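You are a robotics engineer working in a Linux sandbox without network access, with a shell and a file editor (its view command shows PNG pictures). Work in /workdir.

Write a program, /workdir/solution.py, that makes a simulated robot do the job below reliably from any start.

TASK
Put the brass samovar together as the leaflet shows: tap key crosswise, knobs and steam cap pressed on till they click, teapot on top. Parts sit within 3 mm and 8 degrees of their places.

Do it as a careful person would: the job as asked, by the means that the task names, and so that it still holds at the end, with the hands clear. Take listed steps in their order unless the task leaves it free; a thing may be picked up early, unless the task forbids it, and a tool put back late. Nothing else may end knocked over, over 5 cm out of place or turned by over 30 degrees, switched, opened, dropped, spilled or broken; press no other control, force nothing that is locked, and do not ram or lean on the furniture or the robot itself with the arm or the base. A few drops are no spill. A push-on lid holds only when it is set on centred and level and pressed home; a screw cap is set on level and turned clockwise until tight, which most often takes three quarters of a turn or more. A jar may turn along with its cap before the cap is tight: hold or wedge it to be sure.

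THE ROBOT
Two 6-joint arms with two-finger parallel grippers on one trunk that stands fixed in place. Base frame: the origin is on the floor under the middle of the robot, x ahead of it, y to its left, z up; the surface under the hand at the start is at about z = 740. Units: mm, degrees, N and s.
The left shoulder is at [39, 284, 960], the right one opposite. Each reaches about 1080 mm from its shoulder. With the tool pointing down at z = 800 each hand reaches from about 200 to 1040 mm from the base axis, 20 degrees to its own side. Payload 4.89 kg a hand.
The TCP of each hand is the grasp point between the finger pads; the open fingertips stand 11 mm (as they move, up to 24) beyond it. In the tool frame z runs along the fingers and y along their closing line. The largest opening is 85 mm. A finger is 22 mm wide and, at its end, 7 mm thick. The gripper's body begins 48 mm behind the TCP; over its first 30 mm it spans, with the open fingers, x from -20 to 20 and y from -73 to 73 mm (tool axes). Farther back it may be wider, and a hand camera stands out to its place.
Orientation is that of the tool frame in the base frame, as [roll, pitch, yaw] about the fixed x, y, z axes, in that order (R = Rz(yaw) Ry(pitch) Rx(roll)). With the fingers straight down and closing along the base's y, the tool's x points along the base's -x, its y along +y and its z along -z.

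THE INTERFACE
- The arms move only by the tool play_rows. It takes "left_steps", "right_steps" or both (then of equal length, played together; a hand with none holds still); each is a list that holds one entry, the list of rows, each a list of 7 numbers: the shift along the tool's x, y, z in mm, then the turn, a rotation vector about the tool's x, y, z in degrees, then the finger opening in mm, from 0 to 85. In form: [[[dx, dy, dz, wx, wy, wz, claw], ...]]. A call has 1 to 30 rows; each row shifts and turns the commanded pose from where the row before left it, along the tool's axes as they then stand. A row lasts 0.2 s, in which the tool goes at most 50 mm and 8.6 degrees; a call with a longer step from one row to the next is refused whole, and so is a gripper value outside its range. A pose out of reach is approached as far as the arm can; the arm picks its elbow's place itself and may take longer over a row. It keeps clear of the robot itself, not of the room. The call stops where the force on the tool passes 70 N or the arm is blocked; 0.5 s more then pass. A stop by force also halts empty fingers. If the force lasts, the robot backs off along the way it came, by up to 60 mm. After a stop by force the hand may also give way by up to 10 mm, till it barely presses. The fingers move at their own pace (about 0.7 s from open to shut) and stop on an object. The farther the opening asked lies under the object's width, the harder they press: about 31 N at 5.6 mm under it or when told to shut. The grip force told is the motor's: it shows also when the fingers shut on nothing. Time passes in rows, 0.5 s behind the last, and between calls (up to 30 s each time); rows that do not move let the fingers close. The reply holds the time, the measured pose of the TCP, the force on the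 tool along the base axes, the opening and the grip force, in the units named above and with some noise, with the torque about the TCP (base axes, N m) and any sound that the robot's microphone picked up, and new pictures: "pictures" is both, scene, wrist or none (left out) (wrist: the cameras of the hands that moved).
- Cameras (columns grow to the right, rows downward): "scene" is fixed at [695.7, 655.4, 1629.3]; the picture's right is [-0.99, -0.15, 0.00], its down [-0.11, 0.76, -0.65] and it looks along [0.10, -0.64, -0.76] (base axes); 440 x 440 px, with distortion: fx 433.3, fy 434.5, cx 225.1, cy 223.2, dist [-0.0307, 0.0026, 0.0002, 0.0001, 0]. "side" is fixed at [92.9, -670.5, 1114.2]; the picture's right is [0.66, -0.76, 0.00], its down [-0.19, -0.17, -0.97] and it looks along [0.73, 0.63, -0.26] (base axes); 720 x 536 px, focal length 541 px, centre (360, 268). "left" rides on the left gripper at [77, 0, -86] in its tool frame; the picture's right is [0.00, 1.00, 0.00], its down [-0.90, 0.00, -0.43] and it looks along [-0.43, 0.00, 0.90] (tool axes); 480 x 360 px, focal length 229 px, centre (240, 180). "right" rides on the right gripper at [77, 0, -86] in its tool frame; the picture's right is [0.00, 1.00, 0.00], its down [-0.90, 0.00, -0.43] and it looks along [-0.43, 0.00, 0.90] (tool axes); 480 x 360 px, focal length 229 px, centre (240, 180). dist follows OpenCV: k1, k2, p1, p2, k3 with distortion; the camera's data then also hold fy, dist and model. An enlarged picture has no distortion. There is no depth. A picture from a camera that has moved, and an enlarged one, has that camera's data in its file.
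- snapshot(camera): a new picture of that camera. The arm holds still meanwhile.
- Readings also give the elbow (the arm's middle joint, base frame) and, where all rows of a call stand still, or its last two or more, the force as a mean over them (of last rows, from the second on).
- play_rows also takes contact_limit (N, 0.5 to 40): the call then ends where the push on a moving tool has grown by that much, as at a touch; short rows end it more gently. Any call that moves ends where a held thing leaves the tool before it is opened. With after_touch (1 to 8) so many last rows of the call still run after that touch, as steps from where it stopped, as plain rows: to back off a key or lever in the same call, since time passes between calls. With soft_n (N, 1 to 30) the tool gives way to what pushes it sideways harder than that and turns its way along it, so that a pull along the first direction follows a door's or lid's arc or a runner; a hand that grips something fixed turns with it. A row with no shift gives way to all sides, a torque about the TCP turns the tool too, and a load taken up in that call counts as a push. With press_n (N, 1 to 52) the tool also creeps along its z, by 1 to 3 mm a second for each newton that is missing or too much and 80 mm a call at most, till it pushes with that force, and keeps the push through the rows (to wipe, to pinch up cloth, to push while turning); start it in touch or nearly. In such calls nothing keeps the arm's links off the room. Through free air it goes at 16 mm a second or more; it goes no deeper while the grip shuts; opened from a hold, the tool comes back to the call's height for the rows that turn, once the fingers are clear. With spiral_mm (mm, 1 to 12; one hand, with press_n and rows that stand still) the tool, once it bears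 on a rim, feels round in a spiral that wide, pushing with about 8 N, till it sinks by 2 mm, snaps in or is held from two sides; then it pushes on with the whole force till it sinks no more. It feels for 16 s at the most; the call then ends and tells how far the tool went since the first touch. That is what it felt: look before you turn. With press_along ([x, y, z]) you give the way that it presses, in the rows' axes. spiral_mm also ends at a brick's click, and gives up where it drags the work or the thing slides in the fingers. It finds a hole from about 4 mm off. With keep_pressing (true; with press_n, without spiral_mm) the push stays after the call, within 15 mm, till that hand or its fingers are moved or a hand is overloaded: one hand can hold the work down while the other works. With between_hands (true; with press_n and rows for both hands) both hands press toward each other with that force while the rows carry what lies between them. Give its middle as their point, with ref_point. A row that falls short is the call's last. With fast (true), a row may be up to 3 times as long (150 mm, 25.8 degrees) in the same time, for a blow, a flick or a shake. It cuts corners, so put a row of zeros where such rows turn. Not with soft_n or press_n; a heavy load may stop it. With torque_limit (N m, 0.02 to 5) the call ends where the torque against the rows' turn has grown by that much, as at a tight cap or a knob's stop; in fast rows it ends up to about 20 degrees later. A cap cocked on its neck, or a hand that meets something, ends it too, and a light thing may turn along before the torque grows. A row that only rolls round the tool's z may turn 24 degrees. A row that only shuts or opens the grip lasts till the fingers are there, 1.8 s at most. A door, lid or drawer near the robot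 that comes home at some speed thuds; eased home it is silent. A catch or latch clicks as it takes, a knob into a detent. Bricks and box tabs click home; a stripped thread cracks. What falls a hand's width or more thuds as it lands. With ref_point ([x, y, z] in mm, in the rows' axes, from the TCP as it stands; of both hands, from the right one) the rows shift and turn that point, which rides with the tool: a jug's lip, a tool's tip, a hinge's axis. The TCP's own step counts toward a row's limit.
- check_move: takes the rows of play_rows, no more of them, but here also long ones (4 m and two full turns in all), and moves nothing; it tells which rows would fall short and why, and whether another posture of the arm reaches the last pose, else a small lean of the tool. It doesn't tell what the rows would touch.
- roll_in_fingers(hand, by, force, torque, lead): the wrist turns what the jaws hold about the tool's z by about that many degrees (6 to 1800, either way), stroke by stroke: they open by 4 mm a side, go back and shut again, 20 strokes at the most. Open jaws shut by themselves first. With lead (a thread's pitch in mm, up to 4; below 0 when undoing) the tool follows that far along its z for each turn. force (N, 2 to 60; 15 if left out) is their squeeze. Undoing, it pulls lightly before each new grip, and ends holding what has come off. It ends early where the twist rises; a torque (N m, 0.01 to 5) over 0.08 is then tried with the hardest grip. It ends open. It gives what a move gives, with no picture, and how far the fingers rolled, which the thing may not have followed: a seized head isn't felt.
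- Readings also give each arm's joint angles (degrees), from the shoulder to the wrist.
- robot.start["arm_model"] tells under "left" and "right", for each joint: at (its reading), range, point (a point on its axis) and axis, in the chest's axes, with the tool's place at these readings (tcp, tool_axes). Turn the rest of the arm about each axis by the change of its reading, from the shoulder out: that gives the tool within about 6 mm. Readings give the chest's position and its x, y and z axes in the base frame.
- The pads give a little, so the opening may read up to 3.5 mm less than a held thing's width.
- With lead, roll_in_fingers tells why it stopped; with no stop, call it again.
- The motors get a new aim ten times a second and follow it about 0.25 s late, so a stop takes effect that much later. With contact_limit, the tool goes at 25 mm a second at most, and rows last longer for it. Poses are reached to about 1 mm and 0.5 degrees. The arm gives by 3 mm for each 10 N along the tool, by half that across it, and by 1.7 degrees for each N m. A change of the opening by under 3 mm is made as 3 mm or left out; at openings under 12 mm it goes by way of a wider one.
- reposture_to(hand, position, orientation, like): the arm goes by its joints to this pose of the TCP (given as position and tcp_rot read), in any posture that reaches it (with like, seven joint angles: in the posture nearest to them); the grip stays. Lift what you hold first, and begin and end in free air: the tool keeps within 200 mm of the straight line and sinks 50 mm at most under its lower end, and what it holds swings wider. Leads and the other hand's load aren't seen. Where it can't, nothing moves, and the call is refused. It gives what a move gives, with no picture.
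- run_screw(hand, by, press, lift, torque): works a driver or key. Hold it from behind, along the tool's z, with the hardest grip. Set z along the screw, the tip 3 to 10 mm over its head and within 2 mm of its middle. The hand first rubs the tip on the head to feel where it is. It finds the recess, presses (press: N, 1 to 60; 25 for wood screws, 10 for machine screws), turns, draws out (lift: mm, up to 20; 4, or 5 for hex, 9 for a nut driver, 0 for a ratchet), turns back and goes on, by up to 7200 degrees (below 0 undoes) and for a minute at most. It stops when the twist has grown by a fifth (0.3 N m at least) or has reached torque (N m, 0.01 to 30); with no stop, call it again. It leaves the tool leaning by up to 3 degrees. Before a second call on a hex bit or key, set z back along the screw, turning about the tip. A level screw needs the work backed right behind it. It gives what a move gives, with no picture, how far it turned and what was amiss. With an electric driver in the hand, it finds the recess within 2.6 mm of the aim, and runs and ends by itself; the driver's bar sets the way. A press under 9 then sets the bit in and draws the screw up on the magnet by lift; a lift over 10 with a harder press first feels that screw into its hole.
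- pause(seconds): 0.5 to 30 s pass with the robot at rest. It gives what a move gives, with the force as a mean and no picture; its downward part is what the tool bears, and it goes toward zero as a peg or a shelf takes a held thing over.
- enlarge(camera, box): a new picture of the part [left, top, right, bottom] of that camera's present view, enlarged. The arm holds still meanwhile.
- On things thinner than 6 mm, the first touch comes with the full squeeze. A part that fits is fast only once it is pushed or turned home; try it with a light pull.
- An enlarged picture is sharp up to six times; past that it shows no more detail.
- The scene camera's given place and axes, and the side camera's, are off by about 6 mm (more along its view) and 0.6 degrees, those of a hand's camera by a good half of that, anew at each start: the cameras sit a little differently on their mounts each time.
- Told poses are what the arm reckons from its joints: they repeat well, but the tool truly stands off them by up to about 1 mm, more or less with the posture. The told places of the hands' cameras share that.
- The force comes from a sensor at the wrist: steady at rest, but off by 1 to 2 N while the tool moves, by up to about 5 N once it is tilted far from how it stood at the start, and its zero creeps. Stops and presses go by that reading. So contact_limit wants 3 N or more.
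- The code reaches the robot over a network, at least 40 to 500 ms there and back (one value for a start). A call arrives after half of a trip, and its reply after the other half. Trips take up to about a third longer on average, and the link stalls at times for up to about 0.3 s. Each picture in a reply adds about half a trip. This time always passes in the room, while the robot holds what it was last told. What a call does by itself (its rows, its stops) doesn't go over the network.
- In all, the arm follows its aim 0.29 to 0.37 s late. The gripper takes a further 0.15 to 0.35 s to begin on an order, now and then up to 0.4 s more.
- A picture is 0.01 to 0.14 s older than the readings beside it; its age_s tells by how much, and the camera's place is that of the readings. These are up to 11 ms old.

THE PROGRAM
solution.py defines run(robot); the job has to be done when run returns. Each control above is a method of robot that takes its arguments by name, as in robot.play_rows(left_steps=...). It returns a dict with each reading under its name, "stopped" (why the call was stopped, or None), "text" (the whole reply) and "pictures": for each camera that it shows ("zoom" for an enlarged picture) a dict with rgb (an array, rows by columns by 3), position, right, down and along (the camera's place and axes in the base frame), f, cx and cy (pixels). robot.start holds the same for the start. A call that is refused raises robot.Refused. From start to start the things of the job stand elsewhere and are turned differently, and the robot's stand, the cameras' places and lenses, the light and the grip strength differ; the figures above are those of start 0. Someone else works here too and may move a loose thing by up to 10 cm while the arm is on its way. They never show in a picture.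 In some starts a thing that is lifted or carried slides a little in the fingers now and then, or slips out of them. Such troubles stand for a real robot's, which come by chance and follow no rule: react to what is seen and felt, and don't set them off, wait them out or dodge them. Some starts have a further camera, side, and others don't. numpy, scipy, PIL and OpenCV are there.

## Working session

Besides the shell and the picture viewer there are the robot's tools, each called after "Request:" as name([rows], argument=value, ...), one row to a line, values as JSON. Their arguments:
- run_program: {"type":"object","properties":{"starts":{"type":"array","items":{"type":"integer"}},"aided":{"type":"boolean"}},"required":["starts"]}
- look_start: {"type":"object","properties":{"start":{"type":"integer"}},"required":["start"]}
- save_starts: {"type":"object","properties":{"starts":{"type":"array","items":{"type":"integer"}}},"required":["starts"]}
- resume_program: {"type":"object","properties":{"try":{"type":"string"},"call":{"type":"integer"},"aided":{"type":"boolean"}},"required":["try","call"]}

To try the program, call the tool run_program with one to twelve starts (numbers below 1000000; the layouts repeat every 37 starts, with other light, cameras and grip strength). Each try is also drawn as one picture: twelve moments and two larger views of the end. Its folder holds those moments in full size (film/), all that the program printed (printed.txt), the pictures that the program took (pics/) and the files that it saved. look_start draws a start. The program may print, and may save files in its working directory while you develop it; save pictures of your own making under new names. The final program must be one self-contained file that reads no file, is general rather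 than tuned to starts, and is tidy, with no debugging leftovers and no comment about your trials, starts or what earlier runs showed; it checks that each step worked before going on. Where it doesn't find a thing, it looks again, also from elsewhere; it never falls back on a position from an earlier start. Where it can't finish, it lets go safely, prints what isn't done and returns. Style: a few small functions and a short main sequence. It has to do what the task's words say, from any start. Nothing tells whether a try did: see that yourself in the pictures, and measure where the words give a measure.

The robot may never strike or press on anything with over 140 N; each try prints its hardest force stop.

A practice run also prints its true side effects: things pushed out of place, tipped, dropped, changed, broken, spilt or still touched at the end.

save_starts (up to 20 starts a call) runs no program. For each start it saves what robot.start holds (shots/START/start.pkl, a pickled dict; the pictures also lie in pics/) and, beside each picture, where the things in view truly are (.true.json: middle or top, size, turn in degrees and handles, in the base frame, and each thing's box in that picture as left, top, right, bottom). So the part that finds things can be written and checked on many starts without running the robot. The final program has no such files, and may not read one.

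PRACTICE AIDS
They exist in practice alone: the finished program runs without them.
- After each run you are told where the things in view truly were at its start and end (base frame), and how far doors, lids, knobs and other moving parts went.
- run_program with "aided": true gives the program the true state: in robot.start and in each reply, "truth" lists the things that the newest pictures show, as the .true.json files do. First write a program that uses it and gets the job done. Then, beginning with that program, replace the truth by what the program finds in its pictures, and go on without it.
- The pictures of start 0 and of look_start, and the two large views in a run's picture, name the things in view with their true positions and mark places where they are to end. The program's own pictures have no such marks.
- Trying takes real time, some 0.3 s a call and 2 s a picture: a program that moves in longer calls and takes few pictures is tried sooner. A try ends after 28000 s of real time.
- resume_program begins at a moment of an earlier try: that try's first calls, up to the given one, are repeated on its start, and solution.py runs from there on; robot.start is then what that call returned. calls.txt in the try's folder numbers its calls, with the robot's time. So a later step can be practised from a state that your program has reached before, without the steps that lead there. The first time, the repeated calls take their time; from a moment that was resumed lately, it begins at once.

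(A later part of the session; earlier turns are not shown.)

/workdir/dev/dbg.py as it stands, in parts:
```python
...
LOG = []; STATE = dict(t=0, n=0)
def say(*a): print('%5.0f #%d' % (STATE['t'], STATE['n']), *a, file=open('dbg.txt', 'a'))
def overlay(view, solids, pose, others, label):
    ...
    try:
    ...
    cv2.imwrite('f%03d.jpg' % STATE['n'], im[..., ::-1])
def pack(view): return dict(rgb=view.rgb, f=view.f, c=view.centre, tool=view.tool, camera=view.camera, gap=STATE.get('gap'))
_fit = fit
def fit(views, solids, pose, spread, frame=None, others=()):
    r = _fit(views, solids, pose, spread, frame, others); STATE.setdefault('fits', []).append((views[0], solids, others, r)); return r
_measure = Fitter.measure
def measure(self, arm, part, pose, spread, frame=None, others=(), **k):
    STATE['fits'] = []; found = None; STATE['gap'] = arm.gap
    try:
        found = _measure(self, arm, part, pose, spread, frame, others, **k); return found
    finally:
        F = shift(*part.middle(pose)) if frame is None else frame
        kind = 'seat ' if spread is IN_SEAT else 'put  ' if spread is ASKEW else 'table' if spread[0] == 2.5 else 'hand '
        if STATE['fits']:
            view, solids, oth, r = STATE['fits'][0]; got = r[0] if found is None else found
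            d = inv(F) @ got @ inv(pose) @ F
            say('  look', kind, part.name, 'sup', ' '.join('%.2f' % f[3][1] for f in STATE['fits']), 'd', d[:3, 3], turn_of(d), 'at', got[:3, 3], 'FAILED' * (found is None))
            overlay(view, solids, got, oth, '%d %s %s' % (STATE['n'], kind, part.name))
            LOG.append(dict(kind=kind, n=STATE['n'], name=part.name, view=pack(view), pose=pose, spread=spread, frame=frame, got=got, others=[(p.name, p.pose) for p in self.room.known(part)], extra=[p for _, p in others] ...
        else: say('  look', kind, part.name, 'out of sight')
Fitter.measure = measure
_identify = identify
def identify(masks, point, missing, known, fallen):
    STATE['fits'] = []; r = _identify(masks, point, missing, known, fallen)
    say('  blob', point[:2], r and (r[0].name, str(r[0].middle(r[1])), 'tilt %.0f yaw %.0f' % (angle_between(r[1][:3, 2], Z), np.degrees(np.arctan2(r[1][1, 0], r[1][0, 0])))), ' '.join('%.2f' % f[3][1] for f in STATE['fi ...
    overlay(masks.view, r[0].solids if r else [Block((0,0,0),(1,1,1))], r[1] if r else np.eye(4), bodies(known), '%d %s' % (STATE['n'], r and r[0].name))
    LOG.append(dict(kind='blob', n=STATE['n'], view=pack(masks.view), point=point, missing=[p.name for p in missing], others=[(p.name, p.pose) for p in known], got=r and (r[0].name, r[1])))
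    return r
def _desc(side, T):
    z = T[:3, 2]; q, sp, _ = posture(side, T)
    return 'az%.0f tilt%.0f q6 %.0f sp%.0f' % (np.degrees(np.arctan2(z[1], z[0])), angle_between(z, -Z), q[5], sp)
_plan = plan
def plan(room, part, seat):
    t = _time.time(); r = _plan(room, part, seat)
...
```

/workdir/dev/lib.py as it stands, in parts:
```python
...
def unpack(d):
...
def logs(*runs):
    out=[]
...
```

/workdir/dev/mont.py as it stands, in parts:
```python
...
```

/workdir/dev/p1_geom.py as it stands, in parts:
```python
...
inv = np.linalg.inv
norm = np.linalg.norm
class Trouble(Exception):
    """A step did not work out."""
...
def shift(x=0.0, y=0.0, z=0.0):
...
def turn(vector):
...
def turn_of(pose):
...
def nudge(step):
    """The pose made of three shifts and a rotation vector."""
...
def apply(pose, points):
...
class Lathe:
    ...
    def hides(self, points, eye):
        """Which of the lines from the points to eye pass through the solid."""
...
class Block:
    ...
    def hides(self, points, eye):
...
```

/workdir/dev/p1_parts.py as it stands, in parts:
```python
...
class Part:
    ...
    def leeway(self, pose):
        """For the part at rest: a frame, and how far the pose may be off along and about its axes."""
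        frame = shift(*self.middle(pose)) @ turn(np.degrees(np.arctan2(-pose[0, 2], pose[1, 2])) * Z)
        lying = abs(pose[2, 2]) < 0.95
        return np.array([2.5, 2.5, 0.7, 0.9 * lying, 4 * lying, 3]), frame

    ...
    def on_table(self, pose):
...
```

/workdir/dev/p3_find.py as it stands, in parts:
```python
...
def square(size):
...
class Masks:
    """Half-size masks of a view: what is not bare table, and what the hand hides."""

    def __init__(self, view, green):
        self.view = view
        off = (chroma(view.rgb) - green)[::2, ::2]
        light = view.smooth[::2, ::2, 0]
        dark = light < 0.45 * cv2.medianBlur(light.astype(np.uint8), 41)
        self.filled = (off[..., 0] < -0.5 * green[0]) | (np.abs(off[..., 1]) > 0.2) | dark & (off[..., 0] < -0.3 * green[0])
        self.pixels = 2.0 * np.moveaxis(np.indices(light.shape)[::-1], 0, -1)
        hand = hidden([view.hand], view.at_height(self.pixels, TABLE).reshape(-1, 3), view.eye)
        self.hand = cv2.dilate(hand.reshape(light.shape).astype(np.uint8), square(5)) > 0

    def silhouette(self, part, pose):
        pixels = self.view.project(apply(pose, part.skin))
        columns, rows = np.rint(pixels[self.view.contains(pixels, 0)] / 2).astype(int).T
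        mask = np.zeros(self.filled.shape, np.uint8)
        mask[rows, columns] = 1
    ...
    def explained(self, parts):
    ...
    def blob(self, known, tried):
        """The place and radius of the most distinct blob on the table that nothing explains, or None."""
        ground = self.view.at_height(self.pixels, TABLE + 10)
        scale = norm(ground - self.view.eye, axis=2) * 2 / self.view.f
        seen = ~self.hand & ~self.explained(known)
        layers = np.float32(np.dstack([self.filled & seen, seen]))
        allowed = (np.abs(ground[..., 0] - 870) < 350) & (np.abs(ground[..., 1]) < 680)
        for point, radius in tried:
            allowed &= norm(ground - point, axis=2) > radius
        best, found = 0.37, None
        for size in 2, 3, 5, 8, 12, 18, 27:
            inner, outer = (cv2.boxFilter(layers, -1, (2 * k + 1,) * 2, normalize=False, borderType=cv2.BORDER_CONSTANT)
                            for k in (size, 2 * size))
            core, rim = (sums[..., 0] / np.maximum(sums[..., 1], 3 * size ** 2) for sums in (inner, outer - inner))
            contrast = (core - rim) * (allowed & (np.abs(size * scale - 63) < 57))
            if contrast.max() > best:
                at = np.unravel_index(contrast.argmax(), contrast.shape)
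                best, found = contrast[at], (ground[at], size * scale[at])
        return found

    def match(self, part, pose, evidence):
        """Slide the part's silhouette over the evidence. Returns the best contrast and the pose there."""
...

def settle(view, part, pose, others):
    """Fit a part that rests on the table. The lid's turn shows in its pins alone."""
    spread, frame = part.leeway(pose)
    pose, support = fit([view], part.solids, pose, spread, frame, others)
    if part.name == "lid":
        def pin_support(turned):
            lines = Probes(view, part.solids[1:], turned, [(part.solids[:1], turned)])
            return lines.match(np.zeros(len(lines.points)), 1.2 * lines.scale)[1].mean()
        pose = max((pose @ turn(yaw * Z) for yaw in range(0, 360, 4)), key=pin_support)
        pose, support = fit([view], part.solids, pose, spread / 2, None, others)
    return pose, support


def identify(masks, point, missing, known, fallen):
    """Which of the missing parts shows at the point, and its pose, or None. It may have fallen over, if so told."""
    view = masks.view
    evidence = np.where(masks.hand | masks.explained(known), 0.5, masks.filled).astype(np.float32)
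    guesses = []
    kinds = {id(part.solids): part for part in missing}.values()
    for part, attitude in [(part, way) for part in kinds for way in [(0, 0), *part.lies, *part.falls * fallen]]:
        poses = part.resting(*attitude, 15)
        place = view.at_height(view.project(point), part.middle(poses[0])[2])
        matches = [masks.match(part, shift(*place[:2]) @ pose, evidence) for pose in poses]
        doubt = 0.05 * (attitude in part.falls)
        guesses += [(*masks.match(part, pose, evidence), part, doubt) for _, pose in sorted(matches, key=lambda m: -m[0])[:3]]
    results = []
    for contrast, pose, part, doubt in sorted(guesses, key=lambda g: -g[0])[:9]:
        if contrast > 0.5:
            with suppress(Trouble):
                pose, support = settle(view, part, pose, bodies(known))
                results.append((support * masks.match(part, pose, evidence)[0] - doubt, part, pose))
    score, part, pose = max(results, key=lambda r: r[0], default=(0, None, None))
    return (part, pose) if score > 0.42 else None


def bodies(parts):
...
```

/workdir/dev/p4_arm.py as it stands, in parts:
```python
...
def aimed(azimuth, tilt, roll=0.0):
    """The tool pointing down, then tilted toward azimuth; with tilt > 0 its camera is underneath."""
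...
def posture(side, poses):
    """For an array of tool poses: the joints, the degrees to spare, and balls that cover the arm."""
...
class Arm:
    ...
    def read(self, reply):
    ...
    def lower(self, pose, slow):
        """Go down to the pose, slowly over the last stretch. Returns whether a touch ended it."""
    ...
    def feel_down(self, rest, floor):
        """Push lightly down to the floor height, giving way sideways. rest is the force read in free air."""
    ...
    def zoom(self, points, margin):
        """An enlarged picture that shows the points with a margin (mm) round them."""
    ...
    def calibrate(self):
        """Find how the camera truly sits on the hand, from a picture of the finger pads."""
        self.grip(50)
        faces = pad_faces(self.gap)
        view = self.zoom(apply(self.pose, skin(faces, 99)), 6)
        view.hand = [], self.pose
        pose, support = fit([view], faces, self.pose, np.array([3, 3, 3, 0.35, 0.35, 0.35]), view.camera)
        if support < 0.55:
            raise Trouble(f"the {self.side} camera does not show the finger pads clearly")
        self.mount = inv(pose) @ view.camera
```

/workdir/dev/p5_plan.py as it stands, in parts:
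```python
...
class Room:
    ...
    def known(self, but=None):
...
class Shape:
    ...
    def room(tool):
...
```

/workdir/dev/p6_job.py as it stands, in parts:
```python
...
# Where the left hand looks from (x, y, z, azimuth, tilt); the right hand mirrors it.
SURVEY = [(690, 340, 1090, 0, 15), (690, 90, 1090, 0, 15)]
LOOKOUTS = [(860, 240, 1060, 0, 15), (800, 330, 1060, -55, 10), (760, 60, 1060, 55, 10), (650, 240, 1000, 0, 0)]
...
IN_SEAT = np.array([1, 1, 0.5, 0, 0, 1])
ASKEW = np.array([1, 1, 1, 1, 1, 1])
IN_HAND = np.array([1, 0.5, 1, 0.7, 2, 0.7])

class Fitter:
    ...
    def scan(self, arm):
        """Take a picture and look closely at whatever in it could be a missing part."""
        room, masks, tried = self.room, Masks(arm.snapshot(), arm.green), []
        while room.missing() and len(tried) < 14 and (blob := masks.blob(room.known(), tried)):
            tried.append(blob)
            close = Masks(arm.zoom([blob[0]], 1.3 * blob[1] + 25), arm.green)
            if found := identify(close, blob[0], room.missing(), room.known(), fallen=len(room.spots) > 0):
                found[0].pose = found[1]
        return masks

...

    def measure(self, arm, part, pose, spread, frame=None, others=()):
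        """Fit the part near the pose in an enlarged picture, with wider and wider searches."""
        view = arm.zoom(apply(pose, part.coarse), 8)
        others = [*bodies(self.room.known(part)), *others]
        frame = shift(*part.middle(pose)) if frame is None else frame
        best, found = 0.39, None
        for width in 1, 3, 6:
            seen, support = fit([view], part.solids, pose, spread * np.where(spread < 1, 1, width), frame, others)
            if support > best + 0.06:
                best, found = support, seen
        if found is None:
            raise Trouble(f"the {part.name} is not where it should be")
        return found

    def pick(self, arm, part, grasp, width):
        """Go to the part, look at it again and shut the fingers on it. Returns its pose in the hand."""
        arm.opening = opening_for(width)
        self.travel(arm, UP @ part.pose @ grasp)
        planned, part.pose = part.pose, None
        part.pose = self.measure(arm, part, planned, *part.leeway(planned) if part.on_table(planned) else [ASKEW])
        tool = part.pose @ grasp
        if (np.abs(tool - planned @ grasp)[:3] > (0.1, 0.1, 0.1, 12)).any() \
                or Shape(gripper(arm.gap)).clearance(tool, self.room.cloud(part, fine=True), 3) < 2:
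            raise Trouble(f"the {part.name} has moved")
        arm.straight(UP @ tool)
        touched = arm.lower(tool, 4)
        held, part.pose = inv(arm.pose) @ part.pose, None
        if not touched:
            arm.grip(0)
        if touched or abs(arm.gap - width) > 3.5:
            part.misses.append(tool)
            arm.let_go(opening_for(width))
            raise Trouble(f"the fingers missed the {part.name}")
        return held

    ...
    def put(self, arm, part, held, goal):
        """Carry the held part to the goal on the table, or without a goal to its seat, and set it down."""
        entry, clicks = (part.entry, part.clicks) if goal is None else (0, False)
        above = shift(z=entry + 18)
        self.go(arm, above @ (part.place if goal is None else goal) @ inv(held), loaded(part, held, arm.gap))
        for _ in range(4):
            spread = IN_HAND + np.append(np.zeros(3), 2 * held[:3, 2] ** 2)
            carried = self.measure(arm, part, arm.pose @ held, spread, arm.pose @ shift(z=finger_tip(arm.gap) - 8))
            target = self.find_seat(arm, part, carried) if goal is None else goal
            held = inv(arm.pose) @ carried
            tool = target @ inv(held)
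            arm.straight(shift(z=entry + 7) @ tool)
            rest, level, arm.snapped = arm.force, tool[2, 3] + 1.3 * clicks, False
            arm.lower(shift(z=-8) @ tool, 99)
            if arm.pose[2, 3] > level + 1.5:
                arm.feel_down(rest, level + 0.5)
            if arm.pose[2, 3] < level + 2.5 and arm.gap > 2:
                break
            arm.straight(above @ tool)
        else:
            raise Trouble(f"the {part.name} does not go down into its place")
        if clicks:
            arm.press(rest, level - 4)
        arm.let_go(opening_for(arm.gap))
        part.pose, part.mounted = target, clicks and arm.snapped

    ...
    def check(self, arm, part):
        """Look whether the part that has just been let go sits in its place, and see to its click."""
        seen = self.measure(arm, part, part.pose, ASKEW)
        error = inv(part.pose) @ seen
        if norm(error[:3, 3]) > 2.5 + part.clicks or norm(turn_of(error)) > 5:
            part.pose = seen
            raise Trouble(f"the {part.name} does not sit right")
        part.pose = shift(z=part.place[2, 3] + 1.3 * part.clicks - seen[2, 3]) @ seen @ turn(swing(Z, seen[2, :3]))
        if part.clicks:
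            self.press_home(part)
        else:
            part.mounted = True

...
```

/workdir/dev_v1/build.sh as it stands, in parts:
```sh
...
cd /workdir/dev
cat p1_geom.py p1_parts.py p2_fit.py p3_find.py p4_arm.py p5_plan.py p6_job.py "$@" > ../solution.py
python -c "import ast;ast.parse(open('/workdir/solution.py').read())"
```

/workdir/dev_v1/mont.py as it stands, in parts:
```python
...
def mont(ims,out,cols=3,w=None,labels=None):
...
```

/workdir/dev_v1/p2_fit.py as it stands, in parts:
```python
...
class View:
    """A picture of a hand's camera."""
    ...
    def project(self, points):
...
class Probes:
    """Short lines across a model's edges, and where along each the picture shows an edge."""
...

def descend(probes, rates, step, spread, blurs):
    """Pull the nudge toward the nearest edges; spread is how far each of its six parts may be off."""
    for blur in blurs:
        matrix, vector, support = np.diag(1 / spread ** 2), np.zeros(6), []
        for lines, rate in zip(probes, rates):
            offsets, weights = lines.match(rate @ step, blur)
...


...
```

View /tmp/m.png

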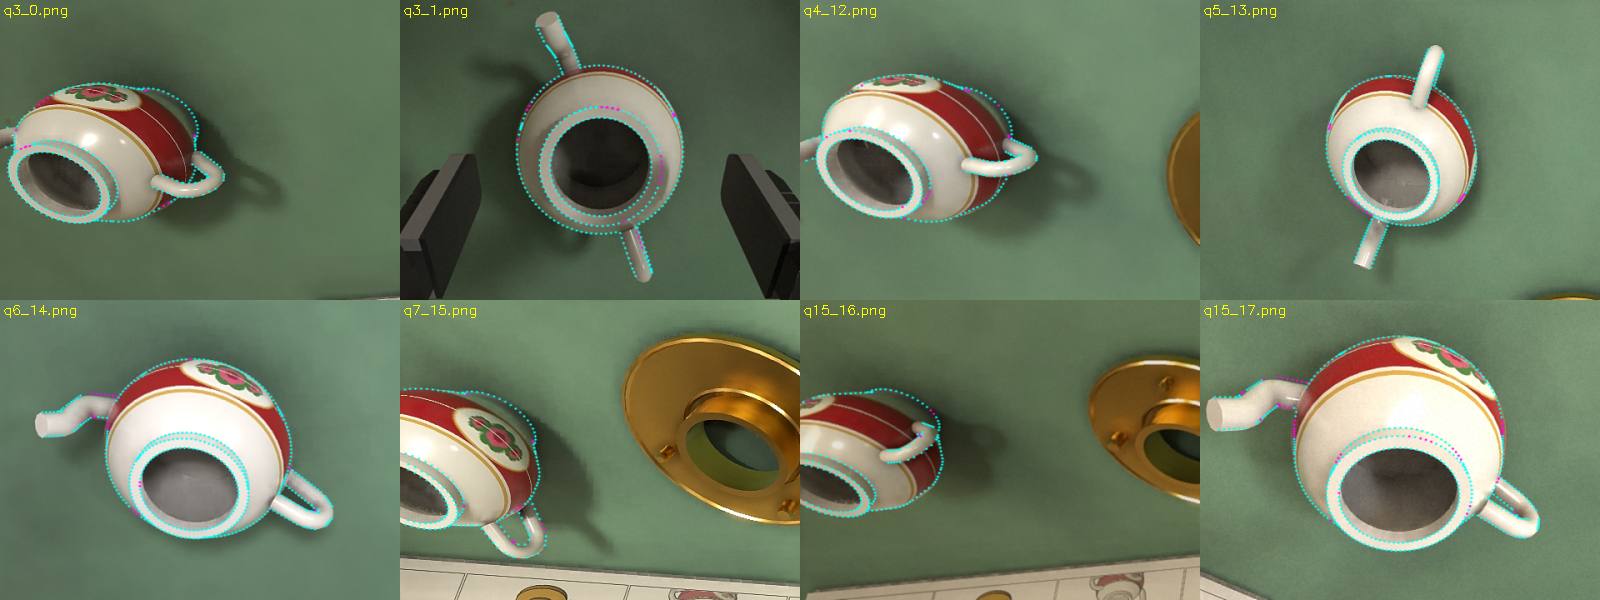

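```bash
cd /workdir/dev && cat > ed.py <<'E'
def sub(f,a,b):
    s=open(f).read(); assert s.count(a)==1,(f,a,s.count(a)); open(f,'w').write(s.replace(a,b))
def cut(f,a,b,new):
    s=open(f).read(); i=s.index(a); j=s.index(b,i) if b else len(s); open(f,'w').write(s[:i]+new+s[j:])
E
python - <<'E'
from ed import *
cut('p3_find.py','def settle(','def identify','')
sub('p3_find.py','pose, support = settle(view, part, pose, bodies(known))','pose, support = fit([view], part.solids, pose, *part.leeway(pose), bodies(known))')
open('p2_fit.py','a').write('''

def locate(view, part, pose, spread, frame, others):
    """Fit the part near the pose, with wider and wider searches."""
    best, found = 0.39, None
    for width in 1, 3, 6:
        seen, support = fit([view], part.solids, pose, spread * np.where(spread < 1, 1, width), frame, others)
        if support > best + 0.06:
            best, found = support, seen
    if found is None:
        raise Trouble(f"the {part.name} is not where it should be")
    return found


def true_turn(view, part, pose, others):
    """The pose, turned about its axis to where the part's small details show best; None if that is unclear."""
    def evidence(turned):
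        with suppress(OutOfSight):
            lines = Probes(view, part.solids[1:], turned, [(part.solids[:1], turned), *others])
            return np.sum(lines.match(np.zeros(len(lines.points)), 1 + lines.scale)[1] - 0.4)
        return 0

    poses = [pose @ turn(yaw * Z) for yaw in range(0, 360, 4)]
    scores = [evidence(turned) for turned in poses]
    best = np.argmax(scores)
    return poses[best] if scores[best] > np.roll(scores, -best)[7:-6].max() + 6 else None
''')
sub('p1_parts.py','''        return np.array([2.5, 2.5, 0.7, 0.9 * lying, 4 * lying, 3]), frame''','''        return np.array([2.5, 2.5, 0.7, 0.9 * lying, 4 * lying, 3] if self.on_table(pose) else [1.0] * 6), frame''')
cut('p6_job.py','    def measure(','    def pick(','''    def measure(self, arm, part, pose, spread, frame=None, others=()):
        """The part's pose in an enlarged picture of where it is expected."""
        view = arm.zoom(apply(pose, part.coarse), 8)
        return locate(view, part, pose, spread, frame, [*bodies(self.room.known(part)), *others])

    def examine(self, arm, part, pose, strict=False):
        """Measure a part that rests by itself. If strict, its turn has to be beyond doubt."""
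        if part.mates > 1:
            return self.measure(arm, part, pose, *part.leeway(pose))
        view = arm.zoom(np.vstack([apply(pose @ turn(yaw * Z), part.coarse) for yaw in (0, 90, 180, 270)]), 8)
        others = bodies(self.room.known(part))
        pose = locate(view, part, pose, *part.leeway(pose), others)
        turned = true_turn(view, part, pose, others)
        if turned is None and strict:
            raise Trouble(f"the turn of the {part.name} does not show")
        return pose if turned is None else locate(view, part, turned, *part.leeway(turned), others)

''')
sub('p6_job.py','part.pose = self.measure(arm, part, planned, *part.leeway(planned) if part.on_table(planned) else [ASKEW])','part.pose = self.examine(arm, part, planned)')
sub('p6_job.py','seen = self.measure(arm, part, part.pose, ASKEW)','seen = self.examine(arm, part, part.pose)')
sub('p6_job.py','ASKEW = np.array([1, 1, 1, 1, 1, 1])\n','')
sub('p6_job.py','IN_HAND = np.array([1, 0.5, 1, 0.7, 2, 0.7])','IN_HAND = np.array([1, 0.5, 1, 1, 2, 0.7])')
sub('p6_job.py','''                found[0].pose = found[1]
''','''                part, pose = found
                with suppress(Trouble):
                    part.pose = pose if part.mates > 1 else self.examine(arm, part, pose, strict=True)
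''')
sub('p6_job.py','''            arm.lower(shift(z=-8) @ tool, 99)
            if arm.pose[2, 3] > level + 1.5:
                arm.feel_down(rest, level + 0.5)
            if arm.pose[2, 3] < level + 2.5 and arm.gap > 2:''','''            touched = arm.lower(shift(z=-8) @ tool, 99)
            if arm.pose[2, 3] > level + 1.5:
                arm.feel_down(rest, level + 0.5)
            if touched and arm.pose[2, 3] < level + 2.5 and arm.gap > 2:''')
# single-view fit
s=open('p2_fit.py').read()
i=s.index('def descend'); j=s.index('def locate')
s=s[:i]+'''def descend(lines, rates, step, spread, blurs):
    """Pull the nudge toward the nearest edges; spread is how far each of its six parts may be off."""
    for blur in blurs:
        offsets, weights = lines.match(rates @ step, blur)
        pull = 0.1 * rates.T * weights
        step = np.linalg.solve(np.diag(1 / spread ** 2) + pull @ rates, pull @ offsets)
    return weights.mean(), step


def fit(view, solids, pose, spread, frame=None, others=()):
    """The pose near the given one whose edges suit the view best, and the share of edges found.

    spread tells how far the pose may be off along and about the axes of frame."""
    spread = np.maximum(spread, 1e-3)
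    frame = shift(*pose[:3, 3]) if frame is None else frame
    lines = Probes(view, solids, pose, others)
    rates = lines.rates(frame)
    tries = np.random.default_rng(0).normal(size=(2500, 6)) * spread
    starts = [np.zeros(6), *tries[np.argsort(-lines.support(tries @ rates.T, 2.0))[:6]]]
    step = max((descend(lines, rates, start, spread, (3, 3, 2, 2, 1.5, 1.5)) for start in starts), key=lambda r: r[0])[1]
    pose = frame @ nudge(step) @ inv(frame) @ pose
    lines = Probes(view, solids, pose, others)
    support, step = descend(lines, lines.rates(frame), np.zeros(6), spread * 0.5, (2, 1.5, 1.5, 1.5))
    return frame @ nudge(step) @ inv(frame) @ pose, support


'''+s[j:]
open('p2_fit.py','w').write(s)
for f in 'p2_fit.py','p3_find.py','p4_arm.py':
    s=open(f).read().replace('fit([view],','fit(view,'); open(f,'w').write(s)
cut('dbg.py','_fit = fit','_identify = identify','''_fit = fit
def fit(view, solids, pose, spread, frame=None, others=()):
    r = _fit(view, solids, pose, spread, frame, others); STATE.setdefault('fits', []).append((view, solids, others, r)); return r
_locate = locate
def locate(view, part, pose, spread, frame, others):
    STATE['fits'] = []; found = None
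    try:
        found = _locate(view, part, pose, spread, frame, others); return found
    finally:
        F = shift(*pose[:3, 3]) if frame is None or spread[1] != .5 else frame
        kind = 'seat ' if spread is IN_SEAT else 'table' if spread[0] == 2.5 else 'hand ' if spread[1] == .5 else 'put  '
        if STATE['fits']:
            got = STATE['fits'][0][3][0] if found is None else found
            d = inv(F) @ got @ inv(pose) @ F
            say('  look', kind, part.name, 'sup', ' '.join('%.2f' % f[3][1] for f in STATE['fits']), 'd', d[:3, 3], turn_of(d), 'at', got[:3, 3], 'FAILED' * (found is None))
            overlay(view, part.solids, got, others, '%d %s %s' % (STATE['n'], kind, part.name))
            LOG.append(dict(kind=kind, n=STATE['n'], name=part.name, view=pack(view), pose=pose, spread=spread, frame=frame, got=got, others=[(NAME[id(s)], p) for s, p in others]))
        else: say('  look', kind, part.name, 'out of sight')
_true_turn = true_turn
def true_turn(view, part, pose, others):
    r = _true_turn(view, part, pose, others); a = None if r is None else round(turn_of(inv(pose) @ r)[2])
    if a != 0: say('  TURN', part.name, a)
    return r
NAME = {}
_samovar = samovar
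def samovar():
    r = _samovar(); NAME.update({id(p.solids): p.name for p in r}); return r
_View = View.__init__
def _init(self, picture, tool, mount, gap): _View(self, picture, tool, mount, gap); self.gap = gap
View.__init__ = _init
''')
sub('dbg.py',"gap=STATE.get('gap'))","gap=view.gap)")
E
./build.sh dbg.py; grep -n "urn\|TROUBLE\|SLIP\|heard\|DO " ../runs/021_start15/dbg.txt | cut -c1-160 | head -40; grep -h "SLIP\|STOP" ../runs/021_*/dbg.txt; grep -c "blob.*None" ../runs/021_*/dbg.txt
```

```text
70:   61 #83   blob [1129.9  125.7] ('urn', '[1097.8  131.2  824.2]', 'tilt 0 yaw 177') 0.47 0.70 0.13
83:  126 #110 PLAN urn left w 44.8 ('rest', array([874.4, 315.1, 740. ]), 1) az-23 tilt60 q6 -9 sp16 -> az10 tilt60 q6 5 sp54 2.3s
84:  141 #113   look table urn sup 0.85 0.85 0.85 d [ 0.5  1.2 -0.2] [ 0.   0.  -0.9] at [1094.4  102.7  740. ] 
86:  154 #119   look hand  urn sup 0.78 0.78 0.78 d [ 0.2 -0.2 -0.7] [-0.6 -0.2 -0.4] at [874.6 313.8 758. ] 
88:  162 #123 PLAN urn left w 44.8 SEAT az-90 tilt30 q6 -103 sp46 -> az-30 tilt30 q6 -5 sp40 0.2s
89:  168 #125   look table urn sup 0.80 0.80 0.80 d [0.4 0.2 0.3] [0.  0.  0.1] at [873.9 315.2 740.3] 
91:  184 #131   look hand  urn sup 0.79 0.79 0.79 d [ 0.2  0.8 -0.6] [ 0.1 -0.5 -0.1] at [871.3 -99.5 817.5] 
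94:  194 #137   look put   urn sup 0.82 0.82 0.82 d [0.1 0.5 0. ] [-0.2 -0.1 -0.1] at [871.1 -98.5 781.5] 
99:  216 #146   look seat  urn sup 0.79 0.78 0.78 d [0.5 0.7 0. ] [-0. -0. -0.] at [871.6 -97.8 781.4] 
106:  258 #161   look seat  urn sup 0.86 0.86 0.86 d [-1.9 -1.1  0.2] [ 0.  -0.  -0.2] at [869.6 -99.  781.5] 
118:  315 #184     press z 946.9 to go [ 0.5 -0.3 -7.2] F [-1.3  0.6 13.2] gap 21.6  ['heard: snap']
134:  366 #209 DO press_home
142:  384 #219     press z 972.7 to go [ -0.9   0.4 -11.8] F [-1.4  0.8 19.7] gap 0.0  ['heard: snap']
147:  409 #228 TROUBLE in move : the fingers missed the steam cap
176:  525 #279 DO press_home
185:  542 #290     press z 967.4 to go [ -0.1  -0.5 -13.8] F [ 0.1  1.1 22.5] gap 0.0  ['heard: snap']
191:  567 #301   look seat  urn sup 0.77 0.77 0.77 d [ 0.3 -0.5  0. ] [ 0. -0.  0.] at [870.4 -99.  781.4] 
../runs/021_start15/dbg.txt:54
../runs/021_start5/dbg.txt:18
../runs/021_start6/dbg.txt:85
../runs/021_start7/dbg.txt:18
```

```bash
cd /workdir/runs; sed -n '135,186p' 021_start15/dbg.txt | grep -v "None $" | cut -c1-160; grep "SCAN\|None" 021_start15/dbg.txt | head -60 | cut -c1-70 | awk '{printf "%s; ", $0} END {print ""}' | sed 's/  */ /g; s/blob//g; s/None//g' | cut -c1-1900
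```

```text
  372 #211   look seat  right knob sup 0.76 0.76 0.76 d [-0.1  0.2  0.9] [ 0. -0. -0.] at [ 869.9 -146.6  917.7] 
  376 #213     lower z 974.1 to go [ 0.3 -0.4 -2.9] F [-0.3  1.   1.3] gap 0.0 touch 
  377 #214     press z 974.0 to go [ 0.  -0.1 -2.1] F [-0.3  1.   4.2] gap 0.0  
  378 #215     press z 973.9 to go [-0.5 -0.2 -4.2] F [-1.9  1.   7.2] gap 0.0  
  380 #216     press z 973.8 to go [-0.6 -0.  -6.3] F [-1.2  1.6 11.1] gap 0.0  
  381 #217     press z 973.7 to go [-0.8 -0.1 -8.4] F [-1.5  1.1 14.4] gap 0.0  
  382 #218     press z 973.6 to go [ -1.5  -0.3 -10.5] F [-1.2  1.1 17.1] gap 0.0  
  384 #219     press z 972.7 to go [ -0.9   0.4 -11.8] F [-1.4  0.8 19.7] gap 0.0  ['heard: snap']
  385 #220     press z 972.9 to go [-1.1  0.2 -2.6] F [-0.2  1.   6.2] gap 0.0  
  387 #221 PLAN steam cap right w 16.9 ('rest', array([ 688.7, -253.6,  748.4]), 0) az-9 tilt10 q6 15 sp58 -> az-30 tilt10 q6 34 sp48 7.1s
  398 #223   look table steam cap sup 0.80 0.80 0.80 d [ 1.2 -1.9  0.6] [-0.  -0.3  0. ] at [ 776.7 -221.3  748.9] 
  404 #225     lower z 769.0 to go [-2.4  0.6  0.2] F [0.  0.7 0.3] gap 30.8  
  409 #228 TROUBLE in move : the fingers missed the steam cap
  413 #229 SCAN right [ 690.8 -340.9 1089.7] missing 1
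  413 #231   blob [1020.  -499.1] None 0.24 0.30 0.24 0.35
  413 #232   blob [ 856.8 -279.8] ('steam cap', '[ 855.9 -284.9  748.4]', 'tilt 90 yaw 0') 0.76 0.46 0.49 0.36
  413 #232 PLAN steam cap right w 16.9 ('rest', array([706.4, -88.7, 748.4]), 0) az87 tilt0 q6 -90 sp49 -> az150 tilt0 q6 -44 sp60 7.1s
  426 #234   look table steam cap sup 0.79 0.79 0.79 d [ 0.9 -0.4  0.5] [-0.5 -0.1 -0.1] at [ 854.7 -271.5  749. ] 
  432 #236     lower z 768.7 to go [-2.2  1.3 -0.4] F [-0.1  0.6  0.3] gap 31.2  
  441 #240   look hand  steam cap sup 0.71 0.72 0.73 d [ 0.1 -0.7 -0.2] [ 1.3 -0.   0. ] at [707.7 -88.3 766.3] 
  445 #242     lower z 768.6 to go [-0.7 -0.5 -8.1] F [ 0.  -0.2  0.8] gap 16.8 touch 
  448 #244 PLAN steam cap right w 16.9 ('rest', array([ 780. , -299.8,  740. ]), 1) az60 tilt60 q6 138 sp26 -> az-40 tilt30 q6 43 sp52 6.3s
  464 #247   look table steam cap sup 0.74 0.74 0.35 d [ 1.3  1.  -0. ] [-0.5 -0.  -0.3] at [704.8 -89.  748.6] 
  469 #249     lower z 765.2 to go [0.4 0.1 0.2] F [-0.2  0.7  0.5] gap 30.8  
  479 #253   look hand  steam cap sup 0.72 0.72 0.73 d [ 0.   0.1 -0.3] [ 0.1 -0.8 -0.7] at [ 780.5 -300.2  757.9] 
  483 #255     lower z 770.3 to go [-0.3  0.1 -7.7] F [0.1 1.  1.1] gap 16.8 touch 
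  486 #257 PLAN steam cap right w 16.9 SEAT az-40 tilt20 q6 42 sp58 -> az20 tilt20 q6 -8 sp42 0.2s
  490 #259   look table steam cap sup 0.77 0.77 0.77 d [-0.1  0.   0.5] [ 0.  0. -0.] at [ 780.1 -299.8  740.5] 
  495 #261     lower z 771.3 to go [ 0.7 -0.8  1.1] F [-0.4  1.1  0.7] gap 30.4  
  506 #265   look hand  steam cap sup 0.75 0.75 0.75 d [ 0.2 -0.1 -0. ] [-0.  0.  0.] at [918.3 -98.4 942.4] 
  506 #266   look seat  lid sup 0.77 0.77 0.77 d [-0.1 -0.2  0. ] [0.  0.  0.1] at [870.6 -99.2 905.2] 
  511 #268     lower z 948.0 to go [ 0.1 -1.  -7.9] F [-0.2  0.9  0.9] gap 16.8 touch 
  512 #269     press z 948.0 to go [ 0.  -0.1 -2.2] F [-0.4  1.   3.7] gap 16.8  
  513 #270     press z 947.9 to go [ 0.  -0.2 -4.3] F [-0.8  0.8  6.6] gap 16.8  
  515 #271     press z 947.8 to go [-0.2 -0.3 -6.4] F [-1.4  0.6 10.7] gap 16.8  
  516 #272     press z 947.7 to go [-0.4 -0.1 -8.5] F [-1.1  1.9 13.5] gap 16.8  
  517 #273     press z 947.0 to go [ -1.1  -0.3 -10. ] F [-0.5  1.1 16.1] gap 16.8  
  518 #274     press z 944.3 to go [-0.4  0.3 -9.5] F [ 0.1  1.9 15.4] gap 16.8  
  520 #275     press z 943.0 to go [ -0.7   0.3 -10.4] F [-0.4  0.8 16.8] gap 16.8  
  521 #276     press z 943.2 to go [-0.6  0.1 -2.3] F [-0.5  0.7  5.1] gap 16.8  
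  525 #279   look put   steam cap sup 0.86 0.87 0.86 d [ 0.2 -0.   1.6] [ 0.1 -0.2 -0. ] at [918.9 -99.4 917.2] 
  525 #279 DO press_home
  529 #281   look seat  steam cap sup 0.76 0.76 0.76 d [-0.1  0.   0.5] [ 0. -0.  0.] at [918.7 -99.4 917.3] 
  534 #283     lower z 969.0 to go [-0.1  0.1 -3.1] F [-0.3  1.2  4.6] gap 0.0 touch 
  535 #284     press z 968.8 to go [ 0.  -0.1 -2. ] F [-0.2  1.   3.6] gap 0.0  
  536 #285     press z 968.6 to go [-0.1 -0.2 -4. ] F [-0.5  0.9  6.3] gap 0.0  
  537 #286     press z 968.5 to go [-0.2 -0.3 -6.1] F [-0.7  0.8  9.3] gap 0.0  
  539 #287     press z 968.5 to go [-0.3 -0.6 -8.3] F [-0.9  0.7 12.3] gap 0.0  
  540 #288     press z 968.4 to go [ -0.4  -0.4 -10.4] F [-0.4  1.3 17. ] gap 0.0  
  541 #289     press z 968.3 to go [ -0.9  -0.6 -12.5] F [-0.2  0.7 19.9] gap 0.0  
  542 #290     press z 967.4 to go [ -0.1  -0.5 -13.8] F [ 0.1  1.1 22.5] gap 0.0  ['heard: snap']
  544 #291     press z 967.7 to go [-0.3 -0.6 -3.1] F [-0.1  0.8  5.7] gap 0.0  
 15 #7 SCAN left [ 690.3 339.9 1089.7] missing 12; 15 #13  [609. 13.2]  ; 15 #15  [1157.5 187.3]  0.23 0.45 0.34; 15 #17  [ 974. -208.]  0.27 0.23 0.28; 15 #18  [608.9 38.8]  ; 15 #19  [608.8 61.6]  ; 15 #20  [608.8 84.3]  ; 15 #21  [608.7 107. ]  ; 15 #22  [608.6 129.7]  ; 26 #23 SCAN left [ 690.6 89.8 1090. ] missing 6; 26 #27  [1085.6 -206.4]  ; 26 #30  [607.3 411.1]  ; 26 #31  [ 609.2 -165.2]  ; 26 #32  [1156. 216.4]  0.08; 26 #33  [ 609.4 -236.1]  ; 26 #34  [607.9 233.6]  ; 26 #35  [607.7 278.7]  ; 26 #36  [ 609.1 -142.5]  ; 26 #37  [ 609. -119.9]  ; 26 #38  [608.9 -97.2]  ; 41 #40 SCAN right [ 690.5 -339.8 1089.2] missing 2; 41 #42  [1020.6 -499.4]  ; 41 #44  [611.9 -12.3]  ; 41 #45  [611.6 -59.4]  ; 41 #46  [ 612.6 -661.9]  ; 41 #47  [1195. 183.]  0.58 0.62 0.57; 41 #48  [ 613.2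 -169.3]  ; 41 #49  [611.8 -26.1]  ; 41 #50  [ 611.2 -142.4]  ; 41 #51  [ 611.3 -128.6]  ; 41 #52  [ 611.3 -114.7]  ; 41 #53  [ 611.4 -100.9]  ; 41 #54  [611.5 -87.1]  ; 41 #55  [611.6 -73.2]  ; 48 #56 SCAN right [ 690. -90.1 1089.4] missing 1; 48 #58  [1141.2 102. ]  0.30 0.20 0.20; 48 #59  [611.4 234.8]  ; 48 #60  [1192.6 -583.9]  ; 48 #61  [610.7 104.6]  ; 48 #62  [611. 162.8]  ; 48 #63  [1017.4 -532.4]  ; 48 #64  [ 612.2 -409.6]  ; 48 #65  [ 610.7 -287.2]  ; 48 #66  [610.4 63.2]  ; 48 #67  [610.5 77. ]  ; 48 #68  [610.6 90.8]  ; 48 #69  [611.1 176.6]  ; 48 #70  [611.1 190.5]  ; 48 #71  [611.2 204.3]  ; 61 #73 SCAN left [ 860.3 240.2 1059.5] missing 1; 61 #75  [1143.4 67.6]  0.50 0.51 0.42; 61 #76  [1142.5 184.9]  ; 61 #77  [1208.4 -31.7]  ; 61 #78  [1195. -257.1]  ; 61 #79  [1207.7 59.5]  0.53 0.54 0.55; 61 #80  [1135.8 213.2]  ; 61 #81  [1135.9 199.2]  ; 61 #82  [871.9 590.1]  ; 413 #229 SCAN right [ 690.8 -340.9 1089.7] missing 1; 413 #231  [1020. -499.1]  0.24 0.30 0.24 0.35; 
```

```bash
cd /workdir/dev && cat > sv.py <<'E'
from lib import *
import os
L=[e for e in logs(sys.argv[1]) if e['kind']=='scan'][int(sys.argv[2]):int(sys.argv[3])]
P={p.name:p for p in samovar()}; out=[]
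for e in L:
    v=unpack(e['view']); m=Masks(v,e['green']); im=v.rgb.copy()
    h=cv2.resize(np.uint8(m.filled&~m.hand),im.shape[1::-1],interpolation=0)
    cv2.drawContours(im,cv2.findContours(h,cv2.RETR_LIST,cv2.CHAIN_APPROX_NONE)[0],-1,(255,0,255),1)
    out.append('/tmp/s%d.png'%e['n']); cv2.imwrite(out[-1],im[...,::-1])
os.system('python mont.py 3 480 '+' '.join(out))
E
OMP_NUM_THREADS=1 python sv.py 021_start15 0 6
```

```text
(no output)
```

View /tmp/m.png

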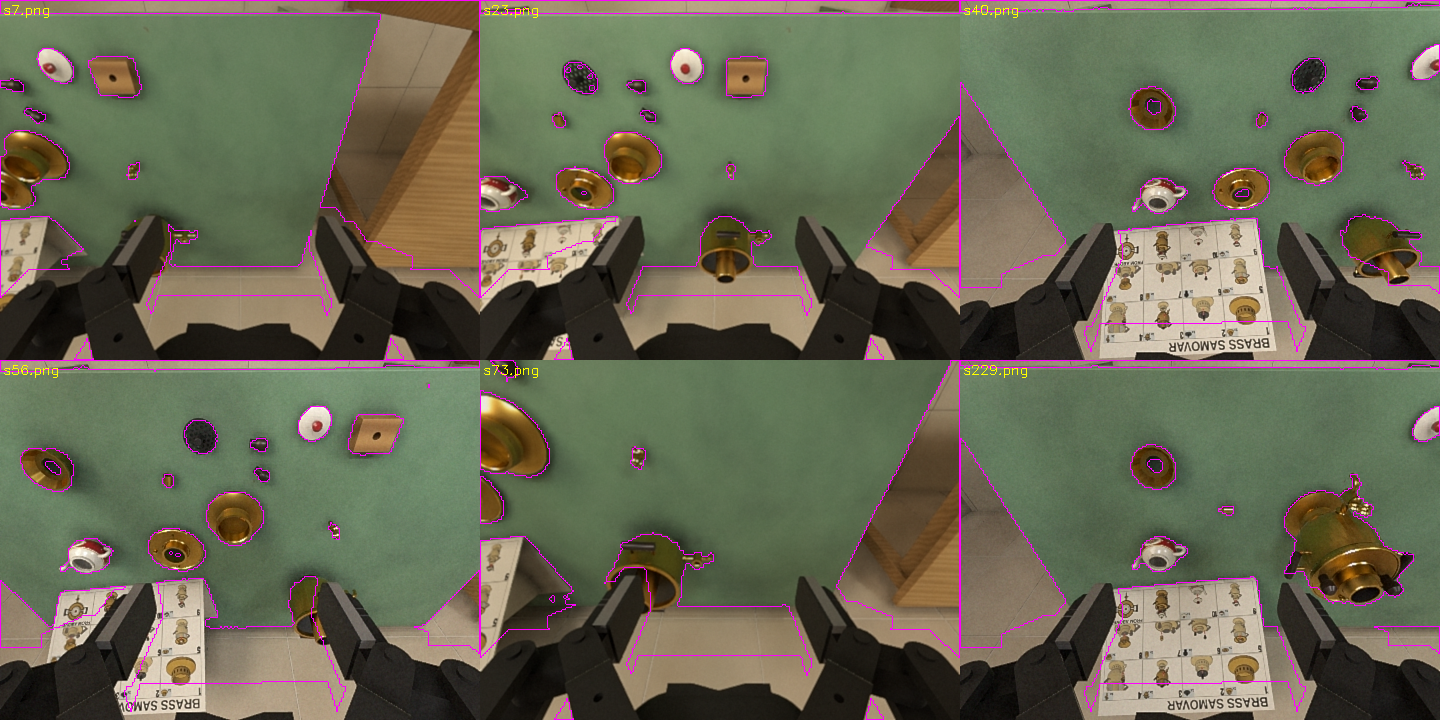

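```bash
cd /workdir/dev && python - <<'E'
from ed import *
sub('p3_find.py','''"""Half-size masks of a view: what is not bare table, and what the hand hides."""''','''"""Half-size masks of a view: what is not bare table, what the hand hides, and what tells nothing."""''')
sub('p3_find.py','''square(5)) > 0

    def silhouette''','''square(5)) > 0
        bare = cv2.morphologyEx(np.uint8(~self.filled & ~self.hand), cv2.MORPH_OPEN, square(9))
        table = cv2.fillConvexPoly(bare, cv2.convexHull(cv2.findNonZero(bare)), 1) if bare.any() else bare
        self.blind = self.hand | (table == 0)

    def silhouette''')
sub('p3_find.py','seen = ~self.hand & ~self.explained(known)','seen = ~self.blind & ~self.explained(known)')
sub('p3_find.py','np.where(masks.hand | masks.explained(known)','np.where(masks.blind | masks.explained(known)')
sub('p6_job.py','1.3 * blob[1] + 25','2 * blob[1] + 20')
E
cat > sv.py <<'E'
from lib import *
import os
L=[e for r in sys.argv[1].split(',') for e in [e for e in logs(r) if e['kind']=='scan'][int(sys.argv[2]):int(sys.argv[3])]]
P={p.name:p for p in samovar()}; out=[]
for e in L:
    v=unpack(e['view']); m=Masks(v,e['green']); im=v.rgb.copy()
    im[cv2.resize(np.uint8(m.blind),im.shape[1::-1],interpolation=0)>0]//=2
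    tried=[]
    while len(tried)<25 and (b:=m.blob([],tried)):
        tried.append(b); p=v.project(b[0]); r=int(b[1]*v.f/norm(b[0]-v.eye)); cv2.circle(im,tuple(p.astype(int)),r,(255,0,255),1); cv2.putText(im,str(len(tried)),tuple(p.astype(int)+(r,0)),0,.4,(255,255,0),1)
    out.append('/tmp/s%s_%d.png'%(e['run'][9:],e['n'])); cv2.imwrite(out[-1],im[...,::-1])
os.system('python mont.py 4 440 '+' '.join(out))
E
OMP_NUM_THREADS=1 python sv.py 021_start15,021_start7 0 4
```

```text
(no output)
```

View /tmp/m.png

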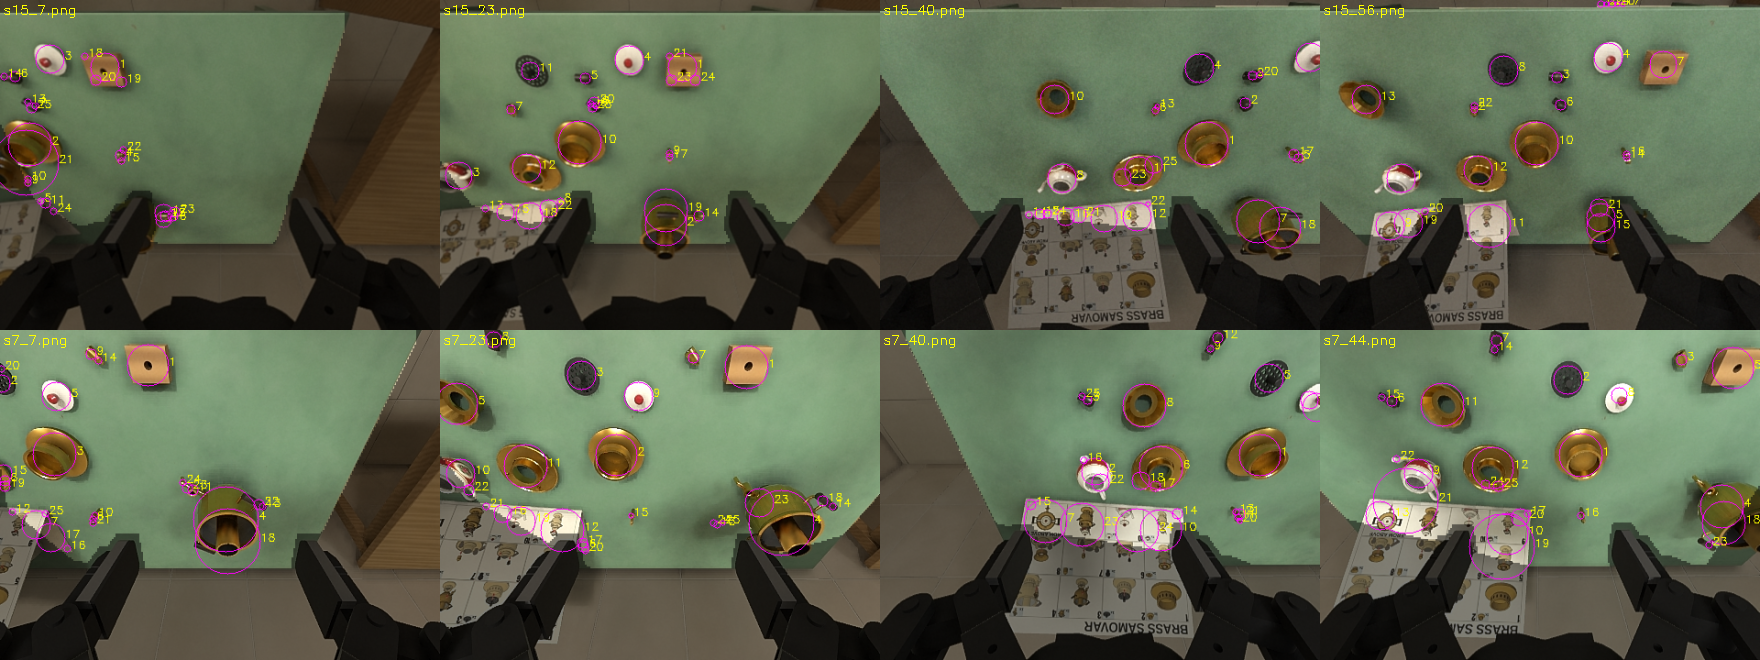

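```bash
cd /workdir/dev && python - <<'E'
from ed import *
sub('p3_find.py','''        allowed = (np.abs(ground[..., 0] - 870)''','''        regions = cv2.connectedComponents(np.uint8(self.filled | self.blind))[1]
        joined = np.isin(regions, regions[self.blind])
        allowed = (np.abs(ground[..., 0] - 870)''')
sub('p3_find.py','contrast = (core - rim) *','contrast = (core - rim - 0.25 * joined) *')
sub('p3_find.py','best, found = 0.37, None','best, found = 0.35, None')
sub('p3_find.py','axis=2) > radius','axis=2) > radius + 8')
sub('p6_job.py','SURVEY = [(690, 340, 1090, 0, 15), (690, 90, 1090, 0, 15)]','SURVEY = [(650, 340, 1110, 0, 15), (650, 90, 1110, 0, 15)]')
E
OMP_NUM_THREADS=1 python sv.py 021_start15,021_start7 0 4; cat > /tmp/lo.py <<'E'
import sys; sys.path.insert(0,'/workdir/dev')
from lib import *
exec([l for l in open('p6_job.py') if l.startswith('SURVEY')][0]); exec([l for l in open('p6_job.py') if l.startswith('LOOKOUTS')][0])
for x,y,z,a,t in SURVEY+LOOKOUTS: print(posture('left',shift(x,y,z)@aimed(a,t))[:2])
E
python /tmp/lo.py; ./build.sh dbg.py
```

```text
(array([ -5.92,   4.48,  95.17, 114.57,  88.47,  -5.72]), np.float64(54.83354577460902))
(array([ 19.6 ,  16.61,  80.42, 111.2 ,  94.98,  18.98]), np.float64(60.402520336631525))
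(array([  3.55,  37.64,  56.55, 109.16,  90.92,   3.43]), np.float64(50.549921535359815))
(array([ -6.32,  30.47,  64.87, 100.17,  81.24, -60.95]), np.float64(58.86574004180265))
(array([20.41, 41.09, 46.92, 90.56, 99.67, 75.19]), np.float64(40.922495754697785))
(array([  4.42,  17.78,  90.45, 108.24,  90.  ,   4.42]), np.float64(59.545299640617145))
```

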